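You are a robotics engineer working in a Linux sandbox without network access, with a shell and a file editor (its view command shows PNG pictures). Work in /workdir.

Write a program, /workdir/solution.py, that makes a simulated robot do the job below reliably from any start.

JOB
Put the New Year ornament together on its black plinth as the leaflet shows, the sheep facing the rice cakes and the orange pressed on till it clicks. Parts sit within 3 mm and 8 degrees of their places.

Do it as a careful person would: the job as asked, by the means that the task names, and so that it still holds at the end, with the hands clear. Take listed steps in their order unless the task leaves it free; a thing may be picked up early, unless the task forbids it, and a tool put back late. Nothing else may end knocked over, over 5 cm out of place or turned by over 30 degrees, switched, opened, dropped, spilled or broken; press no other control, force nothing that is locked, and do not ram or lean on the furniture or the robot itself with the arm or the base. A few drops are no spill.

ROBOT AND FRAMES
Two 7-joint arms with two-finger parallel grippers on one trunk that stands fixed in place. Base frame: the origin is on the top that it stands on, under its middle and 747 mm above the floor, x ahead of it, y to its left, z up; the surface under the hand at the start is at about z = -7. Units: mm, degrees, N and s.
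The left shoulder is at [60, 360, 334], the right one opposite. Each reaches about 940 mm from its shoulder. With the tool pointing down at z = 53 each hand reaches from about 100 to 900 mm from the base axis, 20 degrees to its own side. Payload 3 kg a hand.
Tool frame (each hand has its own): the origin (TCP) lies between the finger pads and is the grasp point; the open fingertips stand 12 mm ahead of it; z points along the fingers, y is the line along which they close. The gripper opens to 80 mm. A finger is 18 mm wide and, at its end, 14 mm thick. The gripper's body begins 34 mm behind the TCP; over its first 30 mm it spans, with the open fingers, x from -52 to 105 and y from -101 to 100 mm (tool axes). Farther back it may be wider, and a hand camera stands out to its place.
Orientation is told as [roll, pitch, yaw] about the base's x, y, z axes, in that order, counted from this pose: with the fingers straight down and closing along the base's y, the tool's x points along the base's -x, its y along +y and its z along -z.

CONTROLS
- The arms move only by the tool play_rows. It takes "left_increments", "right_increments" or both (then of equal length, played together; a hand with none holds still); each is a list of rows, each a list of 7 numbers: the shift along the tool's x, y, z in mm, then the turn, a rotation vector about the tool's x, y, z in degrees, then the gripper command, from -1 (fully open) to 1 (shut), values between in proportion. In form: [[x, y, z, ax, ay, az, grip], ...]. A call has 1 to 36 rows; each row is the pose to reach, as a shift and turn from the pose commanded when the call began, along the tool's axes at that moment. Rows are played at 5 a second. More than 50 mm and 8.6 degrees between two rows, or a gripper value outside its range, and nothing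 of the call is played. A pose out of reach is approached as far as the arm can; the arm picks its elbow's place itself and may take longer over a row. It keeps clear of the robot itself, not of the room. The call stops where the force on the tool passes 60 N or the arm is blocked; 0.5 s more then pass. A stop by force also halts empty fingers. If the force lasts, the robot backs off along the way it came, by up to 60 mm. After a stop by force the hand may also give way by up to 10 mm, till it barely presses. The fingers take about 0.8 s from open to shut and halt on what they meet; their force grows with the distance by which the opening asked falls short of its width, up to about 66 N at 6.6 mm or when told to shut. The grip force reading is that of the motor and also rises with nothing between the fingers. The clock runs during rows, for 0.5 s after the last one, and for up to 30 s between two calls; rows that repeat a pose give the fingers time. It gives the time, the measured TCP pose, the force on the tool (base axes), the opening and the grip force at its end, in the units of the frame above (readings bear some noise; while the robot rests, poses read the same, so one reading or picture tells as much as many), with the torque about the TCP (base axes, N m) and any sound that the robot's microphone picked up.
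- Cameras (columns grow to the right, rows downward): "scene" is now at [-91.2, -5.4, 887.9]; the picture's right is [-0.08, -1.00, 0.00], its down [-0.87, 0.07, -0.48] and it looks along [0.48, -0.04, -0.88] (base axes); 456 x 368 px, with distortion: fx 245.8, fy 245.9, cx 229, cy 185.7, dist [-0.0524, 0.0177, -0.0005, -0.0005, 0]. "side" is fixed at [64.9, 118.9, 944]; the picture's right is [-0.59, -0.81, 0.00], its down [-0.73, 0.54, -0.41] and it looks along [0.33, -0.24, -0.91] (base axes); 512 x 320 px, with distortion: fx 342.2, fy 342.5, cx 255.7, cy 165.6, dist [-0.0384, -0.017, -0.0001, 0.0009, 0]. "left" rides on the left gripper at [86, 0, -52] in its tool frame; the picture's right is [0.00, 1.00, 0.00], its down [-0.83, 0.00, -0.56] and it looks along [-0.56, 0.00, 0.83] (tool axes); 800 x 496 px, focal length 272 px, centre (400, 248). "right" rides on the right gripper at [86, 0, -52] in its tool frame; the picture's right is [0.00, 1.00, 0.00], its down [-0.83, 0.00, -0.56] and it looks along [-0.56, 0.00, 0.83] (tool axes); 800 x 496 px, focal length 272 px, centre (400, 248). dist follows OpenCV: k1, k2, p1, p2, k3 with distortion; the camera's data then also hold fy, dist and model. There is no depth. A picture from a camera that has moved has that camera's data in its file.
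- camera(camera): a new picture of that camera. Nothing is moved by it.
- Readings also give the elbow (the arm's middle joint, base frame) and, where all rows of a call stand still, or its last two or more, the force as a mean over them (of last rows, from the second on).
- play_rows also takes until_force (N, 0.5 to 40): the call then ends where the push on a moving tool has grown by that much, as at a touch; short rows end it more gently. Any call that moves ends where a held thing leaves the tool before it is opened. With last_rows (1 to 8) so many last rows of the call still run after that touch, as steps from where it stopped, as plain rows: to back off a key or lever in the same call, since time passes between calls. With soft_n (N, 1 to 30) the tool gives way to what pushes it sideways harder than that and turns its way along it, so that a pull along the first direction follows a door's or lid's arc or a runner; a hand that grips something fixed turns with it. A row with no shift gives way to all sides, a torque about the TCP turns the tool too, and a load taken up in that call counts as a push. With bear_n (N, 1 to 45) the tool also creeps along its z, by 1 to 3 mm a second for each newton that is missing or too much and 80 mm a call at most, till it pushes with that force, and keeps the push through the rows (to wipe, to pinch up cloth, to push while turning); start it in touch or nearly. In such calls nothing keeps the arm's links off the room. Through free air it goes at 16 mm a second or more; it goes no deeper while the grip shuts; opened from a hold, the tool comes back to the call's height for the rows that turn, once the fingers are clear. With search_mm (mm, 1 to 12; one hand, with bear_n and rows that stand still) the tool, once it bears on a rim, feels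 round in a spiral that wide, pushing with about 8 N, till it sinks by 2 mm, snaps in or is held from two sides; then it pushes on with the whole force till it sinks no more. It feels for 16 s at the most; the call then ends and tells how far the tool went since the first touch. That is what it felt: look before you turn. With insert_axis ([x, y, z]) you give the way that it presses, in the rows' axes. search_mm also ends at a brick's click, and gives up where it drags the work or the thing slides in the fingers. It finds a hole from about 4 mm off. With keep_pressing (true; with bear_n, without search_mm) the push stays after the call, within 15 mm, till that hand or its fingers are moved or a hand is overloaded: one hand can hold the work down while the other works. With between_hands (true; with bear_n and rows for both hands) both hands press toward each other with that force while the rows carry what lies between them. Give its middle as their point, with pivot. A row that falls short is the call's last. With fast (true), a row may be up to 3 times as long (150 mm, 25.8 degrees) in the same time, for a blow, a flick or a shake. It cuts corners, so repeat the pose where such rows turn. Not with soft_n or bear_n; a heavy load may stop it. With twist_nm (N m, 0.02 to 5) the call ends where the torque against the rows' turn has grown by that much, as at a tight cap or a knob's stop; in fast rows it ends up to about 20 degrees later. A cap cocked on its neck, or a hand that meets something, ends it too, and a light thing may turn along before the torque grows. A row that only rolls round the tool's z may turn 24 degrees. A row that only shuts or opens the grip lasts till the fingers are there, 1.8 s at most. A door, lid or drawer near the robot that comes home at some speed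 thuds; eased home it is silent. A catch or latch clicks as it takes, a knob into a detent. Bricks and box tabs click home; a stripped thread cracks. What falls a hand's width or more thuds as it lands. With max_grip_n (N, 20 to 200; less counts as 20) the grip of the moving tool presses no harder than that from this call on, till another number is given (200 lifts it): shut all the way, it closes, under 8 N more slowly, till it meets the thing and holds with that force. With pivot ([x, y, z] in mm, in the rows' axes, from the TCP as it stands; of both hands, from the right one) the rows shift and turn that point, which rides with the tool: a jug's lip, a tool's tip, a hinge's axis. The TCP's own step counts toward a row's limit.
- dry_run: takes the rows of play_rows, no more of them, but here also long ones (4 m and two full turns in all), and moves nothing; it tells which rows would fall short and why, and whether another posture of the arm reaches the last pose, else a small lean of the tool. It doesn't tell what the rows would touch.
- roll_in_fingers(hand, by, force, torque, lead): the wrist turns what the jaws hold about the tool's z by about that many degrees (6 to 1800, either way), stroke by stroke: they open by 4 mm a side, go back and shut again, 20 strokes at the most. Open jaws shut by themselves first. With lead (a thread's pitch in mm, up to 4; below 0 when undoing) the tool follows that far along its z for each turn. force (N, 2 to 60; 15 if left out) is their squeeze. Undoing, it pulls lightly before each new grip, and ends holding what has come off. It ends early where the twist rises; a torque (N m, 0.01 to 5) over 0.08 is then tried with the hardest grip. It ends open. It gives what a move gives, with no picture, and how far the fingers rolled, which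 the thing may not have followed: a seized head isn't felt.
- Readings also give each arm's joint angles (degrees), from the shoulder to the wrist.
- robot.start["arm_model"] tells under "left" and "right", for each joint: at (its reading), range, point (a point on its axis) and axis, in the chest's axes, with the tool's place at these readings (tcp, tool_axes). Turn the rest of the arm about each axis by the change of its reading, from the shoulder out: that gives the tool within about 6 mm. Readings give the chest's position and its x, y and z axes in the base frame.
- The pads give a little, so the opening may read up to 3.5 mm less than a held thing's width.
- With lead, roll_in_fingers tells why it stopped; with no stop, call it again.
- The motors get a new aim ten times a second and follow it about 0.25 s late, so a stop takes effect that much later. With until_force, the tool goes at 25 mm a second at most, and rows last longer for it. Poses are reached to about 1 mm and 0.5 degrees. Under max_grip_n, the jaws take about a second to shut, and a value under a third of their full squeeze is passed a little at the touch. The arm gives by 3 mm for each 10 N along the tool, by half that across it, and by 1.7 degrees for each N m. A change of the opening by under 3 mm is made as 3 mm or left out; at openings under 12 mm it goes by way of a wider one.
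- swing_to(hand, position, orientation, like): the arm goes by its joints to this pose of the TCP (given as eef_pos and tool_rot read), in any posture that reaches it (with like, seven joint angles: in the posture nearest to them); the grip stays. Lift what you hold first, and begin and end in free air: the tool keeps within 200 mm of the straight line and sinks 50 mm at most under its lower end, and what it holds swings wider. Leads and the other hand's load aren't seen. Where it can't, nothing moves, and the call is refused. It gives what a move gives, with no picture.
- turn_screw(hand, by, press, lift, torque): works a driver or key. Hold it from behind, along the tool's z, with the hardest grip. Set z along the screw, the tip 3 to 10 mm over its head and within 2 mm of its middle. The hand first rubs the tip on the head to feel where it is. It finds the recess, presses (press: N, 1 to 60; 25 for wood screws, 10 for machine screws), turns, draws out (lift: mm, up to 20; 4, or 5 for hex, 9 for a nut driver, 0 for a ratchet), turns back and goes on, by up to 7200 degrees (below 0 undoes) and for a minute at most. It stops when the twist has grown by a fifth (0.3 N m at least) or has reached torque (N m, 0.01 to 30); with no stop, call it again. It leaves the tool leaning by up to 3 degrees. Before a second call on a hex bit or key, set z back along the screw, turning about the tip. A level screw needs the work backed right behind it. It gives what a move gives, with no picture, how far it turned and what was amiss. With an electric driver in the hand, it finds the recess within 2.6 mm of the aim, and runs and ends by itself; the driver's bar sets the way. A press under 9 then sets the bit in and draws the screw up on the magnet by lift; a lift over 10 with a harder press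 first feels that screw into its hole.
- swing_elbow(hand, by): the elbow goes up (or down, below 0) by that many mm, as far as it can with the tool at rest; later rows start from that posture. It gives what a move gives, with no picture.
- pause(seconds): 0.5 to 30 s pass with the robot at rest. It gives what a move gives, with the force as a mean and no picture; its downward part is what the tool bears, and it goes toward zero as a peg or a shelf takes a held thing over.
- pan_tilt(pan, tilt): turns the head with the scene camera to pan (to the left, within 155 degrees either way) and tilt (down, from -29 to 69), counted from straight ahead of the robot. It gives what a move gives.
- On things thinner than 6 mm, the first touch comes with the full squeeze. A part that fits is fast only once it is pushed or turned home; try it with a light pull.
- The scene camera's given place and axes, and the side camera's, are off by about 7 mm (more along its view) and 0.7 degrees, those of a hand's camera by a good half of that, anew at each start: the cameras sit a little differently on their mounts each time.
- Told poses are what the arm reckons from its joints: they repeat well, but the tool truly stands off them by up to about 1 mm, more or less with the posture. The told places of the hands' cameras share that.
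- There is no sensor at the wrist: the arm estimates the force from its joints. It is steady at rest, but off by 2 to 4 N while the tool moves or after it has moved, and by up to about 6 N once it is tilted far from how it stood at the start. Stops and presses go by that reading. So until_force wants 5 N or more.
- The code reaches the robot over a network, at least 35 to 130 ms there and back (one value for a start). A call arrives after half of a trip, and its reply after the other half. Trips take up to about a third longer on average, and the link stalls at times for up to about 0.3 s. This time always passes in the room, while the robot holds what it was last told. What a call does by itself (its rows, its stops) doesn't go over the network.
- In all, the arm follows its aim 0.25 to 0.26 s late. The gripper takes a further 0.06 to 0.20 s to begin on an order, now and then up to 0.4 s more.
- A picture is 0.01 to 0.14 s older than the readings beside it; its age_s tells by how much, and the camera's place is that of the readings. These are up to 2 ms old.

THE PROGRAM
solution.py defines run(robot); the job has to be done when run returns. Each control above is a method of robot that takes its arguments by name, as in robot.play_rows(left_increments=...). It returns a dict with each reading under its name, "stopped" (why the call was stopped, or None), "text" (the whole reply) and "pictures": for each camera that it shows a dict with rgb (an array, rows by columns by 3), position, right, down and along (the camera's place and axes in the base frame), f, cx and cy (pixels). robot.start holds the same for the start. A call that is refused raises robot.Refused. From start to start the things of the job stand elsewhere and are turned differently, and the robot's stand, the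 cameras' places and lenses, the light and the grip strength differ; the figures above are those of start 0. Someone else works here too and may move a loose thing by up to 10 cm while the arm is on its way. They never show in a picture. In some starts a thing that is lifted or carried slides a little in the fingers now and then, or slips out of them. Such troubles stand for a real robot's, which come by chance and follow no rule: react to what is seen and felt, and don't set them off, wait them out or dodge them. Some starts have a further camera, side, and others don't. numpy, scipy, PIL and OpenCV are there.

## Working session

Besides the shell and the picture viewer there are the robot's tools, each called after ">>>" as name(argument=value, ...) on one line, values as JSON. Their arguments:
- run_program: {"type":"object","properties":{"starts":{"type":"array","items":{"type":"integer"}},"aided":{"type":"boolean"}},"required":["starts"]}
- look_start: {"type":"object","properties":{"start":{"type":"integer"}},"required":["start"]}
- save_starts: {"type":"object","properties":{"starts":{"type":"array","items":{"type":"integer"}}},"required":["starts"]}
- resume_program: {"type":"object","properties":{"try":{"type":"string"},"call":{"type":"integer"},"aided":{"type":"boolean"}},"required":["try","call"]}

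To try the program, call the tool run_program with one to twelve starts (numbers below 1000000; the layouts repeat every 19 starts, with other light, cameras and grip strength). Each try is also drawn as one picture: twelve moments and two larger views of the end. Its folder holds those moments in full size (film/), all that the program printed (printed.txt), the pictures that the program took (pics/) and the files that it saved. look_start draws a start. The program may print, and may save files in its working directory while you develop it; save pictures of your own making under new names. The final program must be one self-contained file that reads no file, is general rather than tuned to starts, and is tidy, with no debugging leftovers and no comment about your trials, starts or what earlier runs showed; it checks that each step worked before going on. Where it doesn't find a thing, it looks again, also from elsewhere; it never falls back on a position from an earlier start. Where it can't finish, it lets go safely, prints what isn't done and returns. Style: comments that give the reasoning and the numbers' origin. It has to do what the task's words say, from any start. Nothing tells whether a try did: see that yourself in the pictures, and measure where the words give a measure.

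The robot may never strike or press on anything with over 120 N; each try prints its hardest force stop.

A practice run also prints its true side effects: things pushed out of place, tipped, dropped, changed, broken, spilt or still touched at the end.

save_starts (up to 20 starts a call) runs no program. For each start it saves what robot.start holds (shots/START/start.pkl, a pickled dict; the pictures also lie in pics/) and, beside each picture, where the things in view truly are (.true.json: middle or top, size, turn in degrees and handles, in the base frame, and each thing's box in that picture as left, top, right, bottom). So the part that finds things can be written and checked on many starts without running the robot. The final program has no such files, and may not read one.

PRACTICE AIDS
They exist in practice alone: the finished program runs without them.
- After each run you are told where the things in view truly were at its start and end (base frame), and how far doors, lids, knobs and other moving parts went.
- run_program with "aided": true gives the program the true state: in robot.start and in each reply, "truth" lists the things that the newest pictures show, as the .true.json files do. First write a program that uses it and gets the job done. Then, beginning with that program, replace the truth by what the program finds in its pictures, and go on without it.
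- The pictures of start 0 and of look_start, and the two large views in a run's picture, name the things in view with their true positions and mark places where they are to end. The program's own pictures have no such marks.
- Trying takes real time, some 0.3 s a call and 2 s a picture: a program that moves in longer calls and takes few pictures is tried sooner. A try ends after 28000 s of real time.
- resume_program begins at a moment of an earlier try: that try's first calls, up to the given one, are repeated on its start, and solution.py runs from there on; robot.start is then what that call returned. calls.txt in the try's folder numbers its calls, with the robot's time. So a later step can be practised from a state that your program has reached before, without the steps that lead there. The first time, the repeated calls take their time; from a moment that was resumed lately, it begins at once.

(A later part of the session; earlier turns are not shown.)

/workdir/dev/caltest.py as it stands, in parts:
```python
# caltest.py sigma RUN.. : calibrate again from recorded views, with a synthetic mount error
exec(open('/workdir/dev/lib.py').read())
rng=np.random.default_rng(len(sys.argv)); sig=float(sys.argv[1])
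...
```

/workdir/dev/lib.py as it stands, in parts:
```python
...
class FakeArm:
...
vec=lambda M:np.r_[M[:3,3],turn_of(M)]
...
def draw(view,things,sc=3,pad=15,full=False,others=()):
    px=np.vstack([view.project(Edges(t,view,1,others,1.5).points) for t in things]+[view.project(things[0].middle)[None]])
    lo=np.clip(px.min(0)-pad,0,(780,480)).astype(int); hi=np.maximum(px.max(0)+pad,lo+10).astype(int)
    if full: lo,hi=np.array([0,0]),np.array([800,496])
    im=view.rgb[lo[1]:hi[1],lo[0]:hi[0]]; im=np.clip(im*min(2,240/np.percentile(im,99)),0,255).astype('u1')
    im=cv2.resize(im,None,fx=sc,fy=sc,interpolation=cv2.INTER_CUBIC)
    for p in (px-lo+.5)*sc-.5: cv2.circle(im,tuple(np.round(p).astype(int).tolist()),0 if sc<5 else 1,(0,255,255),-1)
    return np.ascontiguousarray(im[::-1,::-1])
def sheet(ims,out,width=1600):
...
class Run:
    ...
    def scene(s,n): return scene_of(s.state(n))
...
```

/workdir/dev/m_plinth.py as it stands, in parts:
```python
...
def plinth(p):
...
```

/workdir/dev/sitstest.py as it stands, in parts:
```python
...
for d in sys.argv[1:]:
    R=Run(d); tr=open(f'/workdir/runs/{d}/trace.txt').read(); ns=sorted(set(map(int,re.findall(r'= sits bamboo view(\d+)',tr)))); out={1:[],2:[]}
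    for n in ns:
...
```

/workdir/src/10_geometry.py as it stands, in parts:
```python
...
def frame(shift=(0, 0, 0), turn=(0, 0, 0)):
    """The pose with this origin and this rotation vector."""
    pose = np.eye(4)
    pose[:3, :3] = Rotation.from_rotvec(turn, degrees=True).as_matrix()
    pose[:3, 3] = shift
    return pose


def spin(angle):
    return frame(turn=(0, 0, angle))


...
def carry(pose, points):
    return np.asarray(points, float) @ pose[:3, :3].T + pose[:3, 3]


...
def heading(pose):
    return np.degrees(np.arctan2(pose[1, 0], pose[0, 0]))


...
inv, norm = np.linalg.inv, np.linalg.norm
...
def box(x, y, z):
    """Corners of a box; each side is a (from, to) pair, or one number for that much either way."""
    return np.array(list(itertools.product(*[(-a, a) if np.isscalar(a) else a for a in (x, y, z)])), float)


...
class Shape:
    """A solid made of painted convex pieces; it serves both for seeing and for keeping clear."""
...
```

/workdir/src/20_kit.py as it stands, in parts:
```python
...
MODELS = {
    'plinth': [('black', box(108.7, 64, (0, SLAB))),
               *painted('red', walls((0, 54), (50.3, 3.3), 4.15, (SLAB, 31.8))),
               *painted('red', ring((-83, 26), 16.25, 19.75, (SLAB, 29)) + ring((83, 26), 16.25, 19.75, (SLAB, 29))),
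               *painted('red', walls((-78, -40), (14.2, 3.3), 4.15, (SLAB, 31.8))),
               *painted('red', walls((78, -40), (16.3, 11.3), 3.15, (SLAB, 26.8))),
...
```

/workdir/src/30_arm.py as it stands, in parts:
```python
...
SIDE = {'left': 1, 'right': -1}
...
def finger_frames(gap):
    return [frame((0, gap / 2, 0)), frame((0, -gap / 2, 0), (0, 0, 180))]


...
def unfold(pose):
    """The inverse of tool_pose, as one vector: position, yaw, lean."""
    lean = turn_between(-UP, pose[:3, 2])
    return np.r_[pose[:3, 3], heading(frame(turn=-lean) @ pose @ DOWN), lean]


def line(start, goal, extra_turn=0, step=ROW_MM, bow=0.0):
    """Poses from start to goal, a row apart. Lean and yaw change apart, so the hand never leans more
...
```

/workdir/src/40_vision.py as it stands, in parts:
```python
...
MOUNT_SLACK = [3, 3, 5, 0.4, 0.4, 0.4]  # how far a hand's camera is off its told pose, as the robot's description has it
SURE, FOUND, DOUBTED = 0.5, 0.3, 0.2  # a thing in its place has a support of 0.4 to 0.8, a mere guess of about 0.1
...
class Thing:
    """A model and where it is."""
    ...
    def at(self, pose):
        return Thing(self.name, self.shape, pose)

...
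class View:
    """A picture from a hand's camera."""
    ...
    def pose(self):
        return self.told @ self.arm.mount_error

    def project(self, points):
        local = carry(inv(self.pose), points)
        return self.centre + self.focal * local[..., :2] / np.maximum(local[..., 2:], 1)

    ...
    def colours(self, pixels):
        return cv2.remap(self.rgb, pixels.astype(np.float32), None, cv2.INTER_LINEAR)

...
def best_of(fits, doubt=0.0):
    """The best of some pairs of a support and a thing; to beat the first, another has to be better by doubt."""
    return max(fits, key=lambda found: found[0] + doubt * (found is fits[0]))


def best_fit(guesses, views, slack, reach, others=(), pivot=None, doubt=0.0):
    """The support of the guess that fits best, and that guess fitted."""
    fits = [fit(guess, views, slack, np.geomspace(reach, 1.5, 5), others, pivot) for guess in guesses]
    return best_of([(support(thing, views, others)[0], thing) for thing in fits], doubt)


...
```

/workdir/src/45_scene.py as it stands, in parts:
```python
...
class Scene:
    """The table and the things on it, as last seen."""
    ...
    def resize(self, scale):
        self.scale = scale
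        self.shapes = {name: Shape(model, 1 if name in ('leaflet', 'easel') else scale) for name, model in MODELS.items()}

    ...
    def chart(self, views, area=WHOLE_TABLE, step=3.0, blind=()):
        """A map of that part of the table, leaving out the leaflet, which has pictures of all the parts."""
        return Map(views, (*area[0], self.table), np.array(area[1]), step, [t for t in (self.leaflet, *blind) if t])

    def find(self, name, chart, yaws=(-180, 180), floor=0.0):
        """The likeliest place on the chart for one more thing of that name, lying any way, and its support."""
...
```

View /workdir/v/a.png

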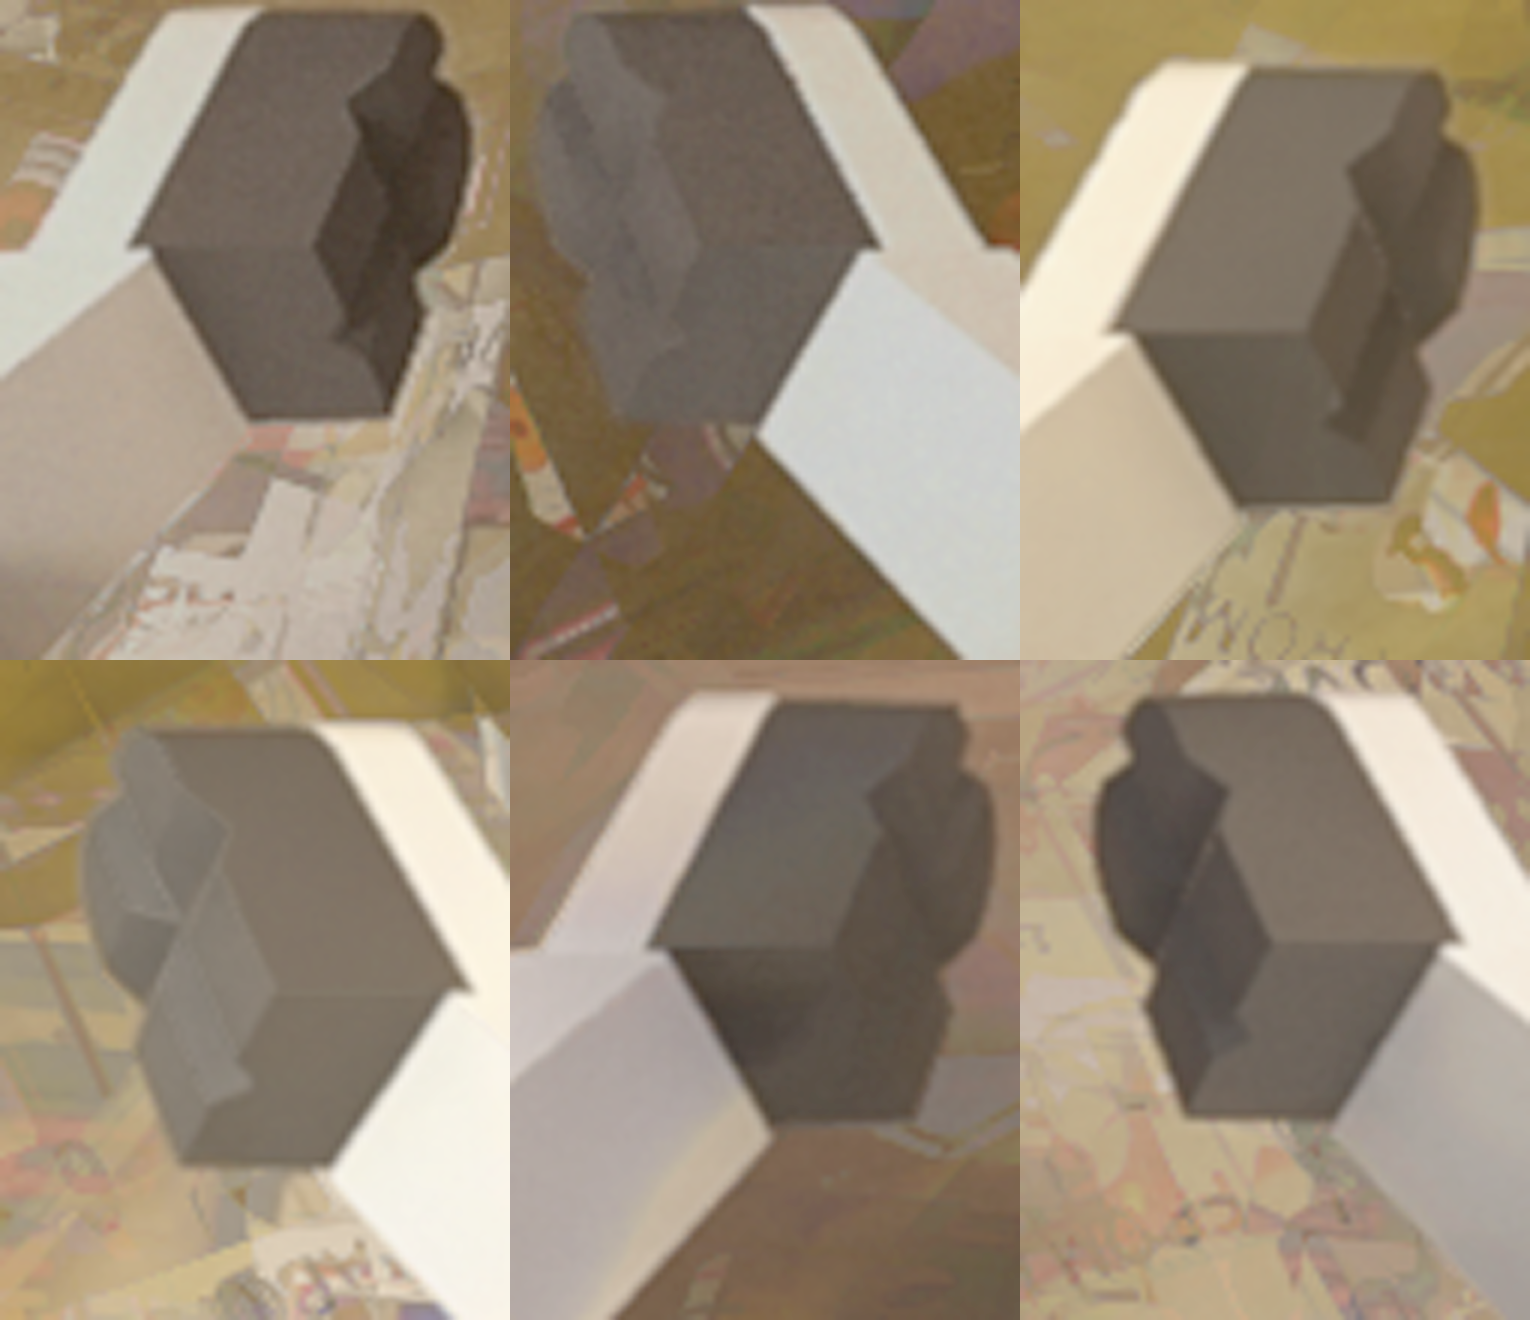

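```bash
cd /workdir && export OMP_NUM_THREADS=1 OPENBLAS_NUM_THREADS=1 && mkdir -p dev/marks && cat > dev/marks.py <<'E'
# marks.py RUN.. : per-view plinth sightings + median picture of each arm -> dev/marks/
exec(open('/workdir/dev/lib.py').read())
import re
for d in sys.argv[1:]:
    R=Run(d); tr=open(f'/workdir/runs/{d}/trace.txt').read()
    for side in SIDE:
        m=re.findall(r'> calibrate %s \(view(\d+)'%side,tr)
        if not m: continue
        k0=int(m[-1]); idx=[k for k in range(k0,min(k0+6,len(R.recs))) if R.recs[k]['side']==side]
        idx=idx[:2]+[k for k in idx[2:] if abs(unfold(R.recs[k]['pose'])[3])>5]
        try: views=[R.view(k) for k in idx]
        except Exception as e: print(d,'no views'); break
        arm=R.arms[side]; old=arm.mount_error
        sc=Scene(); sc.leaflet=R.scene(3).leaflet; sc.table=R.end['table']; sc.resize(R.end['scale'])
        s0,p=sc.find('plinth',sc.chart(views[:2],((340,0),(240,340)),4))
        p=p.at(frame((*p.pose[:2,3],sc.table))@spin(heading(p.pose))); out=[]
        for view in views:
            score,seen=best_fit([p],[view],(8,8,12,.7,.7,3),6)
            for z in 0,-8,8:
                if score<SURE: score,seen=best_of([(score,seen),best_fit([p.at(frame((x,y,z))@p.pose) for x in (-5,0,5) for y in (-5,0,5)],[view],(8,8,12,.7,.7,3),6)])
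            out.append(dict(told=view.told,tool=view.tool,score=score,incam=inv(view.pose)@seen.pose,n=view.n))
        med=np.median([v.rgb for v in views],0).astype('u1')
        pickle.dump(dict(views=out,old=old,scale=sc.scale,plinth=p.pose,gap=R.recs[idx[0]]['gap'],med=cv2.imencode('.png',med)[1]),open(f'/workdir/dev/marks/{d}_{side}.pkl','wb'))
        print(d,side,[round(float(o['score']),2) for o in out],flush=True)
E
(python3 dev/marks.py $(ls runs | grep "^016\|^019") > /tmp/c1.txt 2>&1 &) ; python3 dev/marks.py $(ls runs | grep "^020\|^018") > /tmp/c2.txt 2>&1; sleep 30; cat /tmp/c1.txt /tmp/c2.txt | awk '{printf "%s; ", $0} END{print ""}' | sed 's/_start/_/g; s/0\././g' | cut -c1-3500
```

```text
016_16 left [.73, .66, .75, .72, .76]; 016_16 right [.61, .57, .59, .56, .58, .64]; 016_17 left [.68, .61, .6, .69, .7, .7]; 016_17 right [.52, .68, .65, .69, .7]; 016_18 left [.6, .52, .57, .73, .69, .75]; Traceback (most recent call last):;   File "/workdir/dev/marks.py", line 5, in <module>;     R=Run(d); tr=open(f'/workdir/runs/{d}/trace.txt').read();   File "<string>", line 69, in __init__; FileNotFoundError: [Errno 2] No such file or directory: '/workdir/runs/018_7/views.pkl'; 
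```

```bash
cd /workdir && export OMP_NUM_THREADS=1 OPENBLAS_NUM_THREADS=1 && python3 dev/marks.py $(ls runs | grep "^020") > /tmp/c2.txt 2>&1; sleep 40; cat /tmp/c1.txt /tmp/c2.txt | awk '{printf "%s; ", $0} END{print ""}' | sed 's/_start/_/g; s/0\././g; s/, / /g' | cut -c1-3500
```

```text
016_16 left [.73 .66 .75 .72 .76]; 016_16 right [.61 .57 .59 .56 .58 .64]; 016_17 left [.68 .61 .6 .69 .7 .7]; 016_17 right [.52 .68 .65 .69 .7]; 016_18 left [.6 .52 .57 .73 .69 .75]; 016_18 right [.61 .71 .73 .71 .71]; 016_19 left [.57 .5 .51 .66 .62 .65]; 016_19 right [.57 .69 .64 .68 .67 .68]; 016_20 left [.44 .37 .48 .61 .53]; 016_20 right [.63 .58 .67 .74 .68]; 016_21 left [.57 .49 .48 .64 .57 .59]; 016_21 right [.48 .71 .61 .79 .64]; 016_22 left [.63 .46 .62 .73 .74]; 016_22 right [.45 .65 .6 .75 .69 .57]; 016_23 left [.75 .6 .72 .79 .74 .73]; 016_23 right [.59 .67 .68 .74 .7 .7]; 019_16 left [.74 .66 .77 .72 .76]; 019_16 right [.63 .51 .6 .59 .61 .65]; 019_21 left [.57 .49 .47 .63 .59 .57]; 019_21 right [.41 .72 .64 .79 .71]; 019_24 left [.78 .54 .71 .7 .67 .74]; 019_24 right [.72 .67 .74 .71 .78 .72]; 019_25 left [.63 .65 .72 .65 .67 .72]; 019_25 right [.61 .67 .76 .75 .71 .75]; 019_27 left [.69 .64 .68 .66 .65]; 019_27 right [.68 .62 .68 .72 .65 .64]; 019_28 left [.75 .59 .72 .76 .76 .81]; 019_28 right [.56 .69 .71 .66 .76 .68]; 019_29 left [.68 .59 .71 .67 .68 .74]; 019_29 right [.6 .71 .78 .78 .66]; 020_26 left [.74 .47 .66 .75 .7 .66]; 020_26 right [.6 .59 .57 .6 .59 .58]; 020_30 left [.67 .52 .64 .7 .68 .68]; 020_30 right [.63 .64 .75 .74 .72 .72]; 020_31 left [.65 .44 .61 .69 .71 .63]; 020_31 right [.55 .53 .63 .7 .67 .64]; 020_32 left [.69 .62 .66 .69 .75 .75]; 020_32 right [.6 .74 .7 .78 .74 .73]; 020_33 left [.63 .57 .61 .67 .68 .61]; 020_33 right [.6 .64 .6 .64 .62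 .64]; 020_34 left [.76 .5 .66 .74 .65 .72]; 020_34 right [.68 .5 .66 .73 .74 .7]; 020_35 left [.69 .61 .67 .65 .65]; 020_36 left [.7 .66 .76 .73 .73 .71]; 020_36 right [.54 .58 .6 .61 .63]; 020_37 left [.64 .62 .67 .67 .63 .66]; 020_37 right [.55 .63 .65 .6 .68]; 020_38 left [.67 .64 .57 .69 .65 .64]; 020_38 right [.5 .76 .7 .73 .75 .74]; 020_39 left [.54 .43 .52 .63 .56]; 020_39 right [.69 .6 .68 .68 .8 .71]; 020_40 left [.59 .6 .6 .69 .59 .61]; 020_40 right [.53 .76 .68 .73 .68]; 
```

```bash
cd /workdir && export OMP_NUM_THREADS=1 OPENBLAS_NUM_THREADS=1 && cat > dev/tiplib.py <<'E'
exec(open('/workdir/dev/lib.py').read())
def load():
    S=[]
    for f in sorted(glob.glob('/workdir/dev/marks/*.pkl')):
        d=NS(**pickle.load(open(f,'rb'))); d.name=f.split('/')[-1][:-4].replace('_start','_'); d.arm=FakeArm(d.name.split('_')[-1]); v=d.views[0]
        T=inv(v['tool'])@v['told']
        d.arm.pose,d.arm.gap=np.eye(4),d.gap
        d.view=View(dict(position=T[:3,3],right=T[:3,0],down=T[:3,1],along=T[:3,2],f=272,cx=400,cy=248,rgb=cv2.imdecode(d.med,1)),d.arm); d.view.fingers=[]
        S.append(d)
    return S
PC=Shape(MODELS['plinth']).corners[::10]
def proj(cam,p): l=carry(inv(cam),p); return 272*l[:,:2]/l[:,2:]
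def solve(d,tip=None,w=3):
    def misses(u):
        E=frame(u[5:8],u[8:]); P=frame(u[:3])@d.plinth@spin(u[3]); pts=carry(P,PC*d.scale*(1+u[4]))
        r=[u/(20,20,6,5,.03,*MOUNT_SLACK)]+[(proj(v['told']@E,pts)-proj(np.eye(4),carry(v['incam'],PC*d.scale))).ravel()/3 for v in d.views]
        if tip is not None: r.append(w*(proj(d.view.told@E,tip[0])-tip[1]).ravel())
        return np.concatenate(r)
    r=least_squares(misses,np.zeros(11),loss='soft_l1'); u=r.x
    n=len(PC)*2*len(d.views)
    return frame(u[5:8],u[8:]),d.scale*(1+u[4]),d.plinth[2,3]+u[2],3*np.sqrt(np.mean(r.fun[11:11+n]**2))
def tips(p,gap):
    hx,y0,y1,y2,z0,z1,ya,yb,yc,yd,hx2=p
    one=[('black',box(hx,(y0,y1),(z0,z1))),('white',box(hx,(y1,y2),(z0,z1))),('white',np.vstack([box(hx,(ya,yb),(z0,z0-.01)),box(hx2,(yc,yd),(-20,-20.01))]))]
    return Thing('tips',Shape([(c,carry(f,q)) for f in finger_frames(gap) for c,q in one]),np.eye(4))
E
cat > /tmp/a.py <<'E'
exec(open('/workdir/dev/tiplib.py').read())
S=load(); ims=[]
p=[8.8,.5,10.3,15,-6.5,12,9,17,19,26,10]
for d in S[::9]:
    E,s,t,r=solve(d); d.arm.mount_error=E; th=tips(p,d.gap)
    sc,f=best_fit([th],[d.view],(3,3,3,.3,.3,.3),6); print(d.name,vec(d.view.told),vec(E)-vec(d.old),round(r,2),round(sc,2),vec(f.pose))
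    im=draw(d.view,[f],5); ims.append(np.hstack([im[:,:400+150],im[:,-550:]]))
sheet(ims[:2],'/workdir/v/a.png')
E
python3 /tmp/a.py
```

```text
016_16_left [ 86.1   -0.88 -52.44 -26.85 -26.75  87.05] [ 0.27 -0.4   0.15 -0.06 -0.06  0.04] 0.17 0.36 [-0.74  0.11  0.41 -0.05  0.01  0.04]
016_20_right [ 86.24   0.15 -51.27 -26.81 -26.77  87.01] [-0.23 -0.28 -0.05 -0.08  0.05 -0.05] 0.19 0.32 [-0.83  0.42  0.12  0.    0.01  0.01]
019_21_left [ 86.12  -0.55 -52.4  -26.61 -26.8   87.05] [-0.02 -0.11 -0.01 -0.03 -0.    0.  ] 0.26 0.23 [-0.49 -0.43  0.22  0.02  0.02 -0.01]
019_28_right [ 85.95   0.14 -51.52 -26.75 -26.78  87.12] [ 0.15  0.02 -0.06  0.02 -0.02 -0.02] 0.19 0.35 [-1.02  0.18  0.55 -0.    0.02  0.01]
020_32_left [ 86.08  -0.86 -52.27 -26.85 -26.78  87.04] [ 0.16  0.16  0.42  0.04 -0.04 -0.03] 0.15 0.35 [-1.37 -0.    0.4  -0.01  0.01  0.  ]
020_37_left [ 85.94  -0.67 -52.56 -26.75 -26.79  87.12] [ 0.01 -0.61  0.83 -0.07 -0.   -0.  ] 0.19 0.28 [-1.62 -0.07  0.86  0.03  0.01 -0.  ]
```

View /workdir/v/a.png

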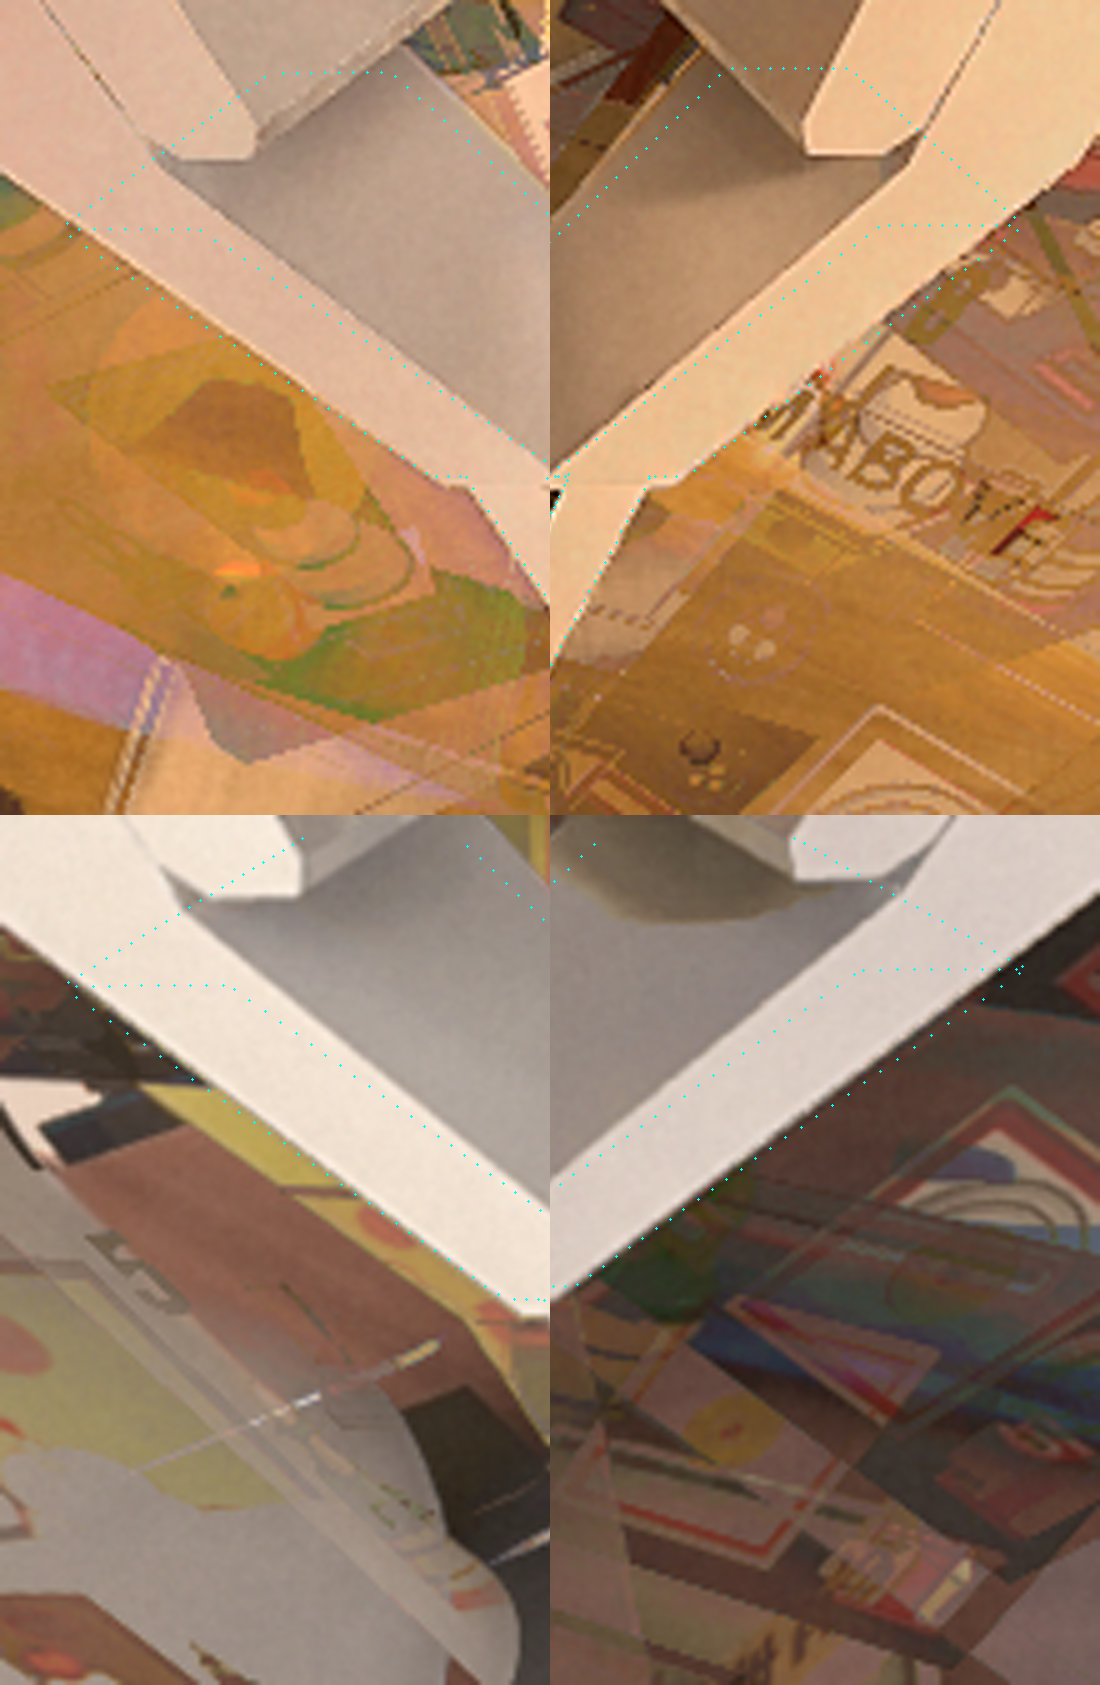

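```bash
cd /workdir && export OMP_NUM_THREADS=1 OPENBLAS_NUM_THREADS=1 && sed -n '/^class Arm:/,$p' src/30_arm.py; cat > /tmp/a.py <<'E'
exec(open('/workdir/dev/lib.py').read())
R=Run('020_start33')
for r in R.recs[:40:3]:
    print(r['side'][0],unfold(r['pose']).round(),carry(inv(r['pose']),np.array(r['pic']['position'])),r['pic'].get('age_s'))
E
python3 /tmp/a.py
```

```text
class Arm:
    """One arm and its hand: where they are, and the calls that move them."""

    def __init__(self, robot, side):
        self.robot, self.side, self.model = robot, side, Kinematics(robot.start, side)
        self.shoulder = self.model.points[1]
        self.opening = OPEN
        self.held = None  # a Thing, with its pose in the tool's frame as last seen
        self.taken = None  # and that pose as the fingers took it, or as it lay after a slide
        self.width = 0.0  # the gap at which they took it
        self.clicked = False
        self.mount_error = np.eye(4)  # how its camera truly sits, counted from its told pose
        self.note(robot.start)

    def note(self, reply):
        self.reply = reply
        self.pose = frame(reply[self.side + '_eef_pos'])
        self.pose[:3, :3] = Rotation.from_euler('xyz', reply[self.side + '_tool_rot'], degrees=True).as_matrix()
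        self.pose = self.pose @ DOWN
        self.joints = np.array(reply[self.side + '_joint angles'])
        self.gap = reply[self.side + '_finger_gap']
        self.clicked |= bool(re.search('heard:.*(snap|click)', reply.get('text') or ''))
        if self.held and (self.gap < 0.45 * self.width or 'left the tool' in (reply['stopped'] or '')):
            name, self.held = self.held.name, None
            self.grip(self.width + RELEASE)  # or they would shut on the peg, and lift the plinth by it
            raise Slip(f'the {name} slipped out of the fingers')

    def rows(self, poses):
        """Rows count from the measured pose, so that each call makes up for what the last fell short.
        Their rotation vectors keep growing past half a turn, so that the way round stays the same."""
        rows, turn = [], np.zeros(3)
        for step in inv(self.pose) @ np.array(poses):
            short = turn_of(step)
            turn = min((short, short - 360 * short / max(norm(short), 1e-9)), key=lambda option: norm(option - turn))
            rows.append([*step[:3, 3].tolist(), *turn.tolist(), 1 - 2 * self.opening / OPEN])
        return {self.side + '_increments': rows}

    def gets_along(self, legs):
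        """The robot's own word on whether the arm can follow a path without meeting itself."""
        stride = sum(map(len, legs)) // (36 - len(legs)) + 1
        poses = [pose for leg in legs for pose in leg[::-stride][::-1]]
        return not poses or 'would fall short' not in self.robot.dry_run(**self.rows(poses))['text']

    def play(self, poses, **options):
        """One call; returns why it stopped early, or None."""
        self.note(self.robot.play_rows(**self.rows(poses), **options))
        return self.reply['stopped']

    def travel(self, *legs):
        """Go through free air, halting after each leg so that no corner is cut."""
        for leg in legs:
            for k in range(0, len(leg), 20):  # 20 rows turn by less than half a turn
                end, stopped = leg[k:k + 20][-1], self.play(leg[k:k + 20])
                if not stopped and 3 < apart(self.pose, end)[0] < 20:  # the arm springs back after a push
                    stopped = self.play(line(self.pose, end))
                way, turn = apart(self.pose, end)
                if stopped or way > 8 or turn > 4:
                    raise Trouble(f'the {self.side} arm did not get through ({stopped or "out of reach"})')

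    def move(self, goal, step=ROW_MM):
        self.travel(line(self.pose, goal, step=step))

    def place(self, goal):
        """A move ends up to 1 mm off, and the sockets have half that for play; so make up for it."""
        for _ in range(3):
            self.move(goal, 10)
            if apart(self.pose, goal)[0] < 0.3:
                break

    def feel(self, goal, force=8.0, step=2.0):
        """Go straight to the goal, or till the hand meets something; returns how far it fell short.
        A stop comes 0.25 s late, which at 2 mm a row adds some 8 N."""
        self.play(line(self.pose, goal, step=max(step, apart(self.pose, goal)[0] / 35))[:36], until_force=force)
        return apart(self.pose, goal)[0]

    def search(self, width):
        """Bear down and feel round for the opening."""
        self.play([self.pose] * 2, bear_n=10, search_mm=width, insert_axis=(-self.pose[2, :3]).tolist())

    def grip(self, opening):
        self.opening = min(opening, OPEN)
        self.play([self.pose] * 2)

    def look(self):
        return View(self.robot.camera(camera=self.side)['pictures'][self.side], self)

    def posture(self, bearing, yaw=0.0, elbow=0.0):
        """Joints that hold the hand about 400 mm up, well over the leaflet, pointing down with this yaw
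        and at this bearing from the shoulder."""
        mirror = -SIDE[self.side]
        return np.array([mirror * (bearing - elbow * 0.8), -30, mirror * elbow, 137, 0, 73, mirror * (bearing - yaw)], float)

    def swing(self, joints, splits=3):
        """Go by the joints. A swing may not bulge by more than 200 mm, so a wide or a refused one is made in halves."""
        pose = self.model.forward(joints)[0]
        angles = Rotation.from_matrix((pose @ DOWN)[:3, :3]).as_euler('xyz', degrees=True)
        try:
            if abs(joints[0] - self.joints[0]) < 95 or not splits:
                self.note(self.robot.swing_to(hand=self.side, position=pose[:3, 3].tolist(),
                                              orientation=angles.tolist(), like=joints.tolist()))
                if apart(self.pose, pose)[0] > 30:
                    raise Trouble(f'the {self.side} arm did not swing through')
                return
        except self.robot.Refused:
            if not splits:
                raise
        self.swing((self.joints + joints) / 2, splits - 1)
        self.swing(joints, splits - 1)
l [413. 200. 325.   0.  -0.  34.   0.] [ 86.01  -0.75 -52.32] 0.101
l [ 297.   17.  153. -130.    0.   -0.    0.] [ 85.93  -0.71 -52.35] 0.092
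l [383.  30. 224.  -0.   0.  34.  -0.] [ 86.12  -0.92 -52.04] 0.085
r [ 413. -200.  324.    0.    0.   34.   -0.] [ 86.2   -0.01 -51.26] 0.09
r [233.  12. 154. -40.  -0.   0.   0.] [ 86.13  -0.08 -51.05] 0.1
r [382. -30. 224.   0.   0.  34.  -0.] [ 86.31   0.29 -51.42] 0.103
r [ 426. -241.  153.  100.    0.   -0.    0.] [ 86.52  -0.05 -51.15] 0.1
r [ 427. -242.  112.  100.    0.   -1.    0.] [ 86.42   0.   -51.25] 0.083
r [271. -66. 112.   3.   0.   0.  -0.] [ 86.55   0.32 -51.5 ] 0.104
l [318. 400.  88.  52. -24.  18.   0.] [ 86.71  -0.54 -52.59] 0.085
l [352. -32. 164.  34. -16.  25.   0.] [ 86.32  -0.87 -52.04] 0.099
l [382. -13. 106.  33. -17.  25.   0.] [ 86.1   -0.59 -51.95] 0.112
l [ 430. -112.   78.  152.   -7.  -13.    0.] [ 86.18  -0.74 -52.16] 0.112
l [ 194.  -48.  101. -176.    4.  -15.    0.] [ 86.3   -0.63 -52.39] 0.089
```

```bash
cd /workdir && export OMP_NUM_THREADS=1 OPENBLAS_NUM_THREADS=1 && cat > /tmp/a.py <<'E'
exec(open('/workdir/dev/tiplib.py').read())
S=load()
# rectify each fingertip's front face plane (x=8.8) and register by ECC to a common mean
def rect(d,sgn):
    Y,Z=np.meshgrid(np.arange(-4,24,.2),np.arange(-22,20,.2))
    P=np.stack([np.full(Y.shape,8.8),sgn*(Y+d.gap/2),Z],-1)
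    return cv2.GaussianBlur(d.view.colours(d.view.project(P)).mean(2),(0,0),1.5)
for d in S:
    d.E,d.s,d.t,d.r=solve(d); d.arm.mount_error=d.E; d.im=[rect(d,s) for s in (1,-1)]
def feat(im):
    im=np.log(im+15); g=np.hypot(cv2.Sobel(im,-1,1,0),cv2.Sobel(im,-1,0,1)); return cv2.GaussianBlur(g,(0,0),1)
for it in range(3):
    ref=np.mean([cv2.warpAffine(feat(im),np.float32([[1,0,-o[0]],[0,1,-o[1]]]),im.shape[::-1]) for d in S for im,o in zip(d.im,getattr(d,'o',np.zeros((2,2))))],0)
    for d in S:
        d.o=[]
        for im in d.im:
            m=cv2.matchTemplate(feat(im),ref[25:-25,35:-20],cv2.TM_CCOEFF_NORMED); m=cv2.resize(m,None,fx=5,fy=5,interpolation=cv2.INTER_CUBIC); x,y=cv2.minMaxLoc(m)[3]; d.o.append(((x-2)/5-35,(y-2)/5-25))
        d.o=np.array(d.o)
for side in SIDE:
    A=np.array([[(d.o[0,0]-d.o[1,0])*.1,(d.o[0,0]+d.o[1,0])*.1,d.o[:,1].mean()*.2,d.r] for d in S if d.arm.side==side])
    print(side,'y shift, spread, z shift, rms',A.mean(0),A.std(0),np.abs(A-A.mean(0)).max(0))
N={d.name:d for d in S}
D=np.array([[N[k].s-N[k[:-4]+'right'].s,N[k].t-N[k[:-4]+'right'].t] for k in N if k.endswith('left') and k[:-4]+'right' in N]); print('L-R scale%, table',(D*(100,1)).mean(0),(D*(100,1)).std(0))
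ref=np.mean([cv2.warpAffine(im,np.float32([[1,0,-o[0]],[0,1,-o[1]]]),im.shape[::-1]) for d in S for im,o in zip(d.im,d.o)],0)
im=cv2.resize(np.clip(ref*1.3,0,255).astype('u1'),None,fx=4,fy=4,interpolation=cv2.INTER_CUBIC); im=cv2.cvtColor(im,8)
for y in range(0,24,5): cv2.line(im,((y+4)*20+2,0),((y+4)*20+2,2000),(0,255,255),1)
for z in range(-20,20,5): cv2.line(im,(0,(z+22)*20+2),(2000,(z+22)*20+2),(0,255*(z!=0),255),1)
cv2.imwrite('/workdir/v/a.png',im)
print([(d.name,np.round(vec(d.E)-vec(d.old),1)[:3].tolist()) for d in S if norm((d.E-d.old)[:3,3])>1.5])
E
python3 /tmp/a.py
```

```text
left y shift, spread, z shift, rms [-0.11 -0.05  0.    0.18] [0.35 0.29 0.55 0.05] [0.69 0.61 1.68 0.11]
right y shift, spread, z shift, rms [-0.01 -0.02 -0.1   0.17] [0.33 0.23 0.55 0.04] [0.87 0.58 1.4  0.11]
L-R scale%, table [-0.1 -0.1] [0.28 0.63]
[('019_16_right', [0.0, 1.2, -1.1]), ('020_35_left', [0.7, -3.3, 4.7]), ('020_37_right', [0.8, -2.9, 0.6]), ('020_40_left', [-0.2, 1.3, -1.4]), ('020_40_right', [1.2, 2.0, -3.1])]
```

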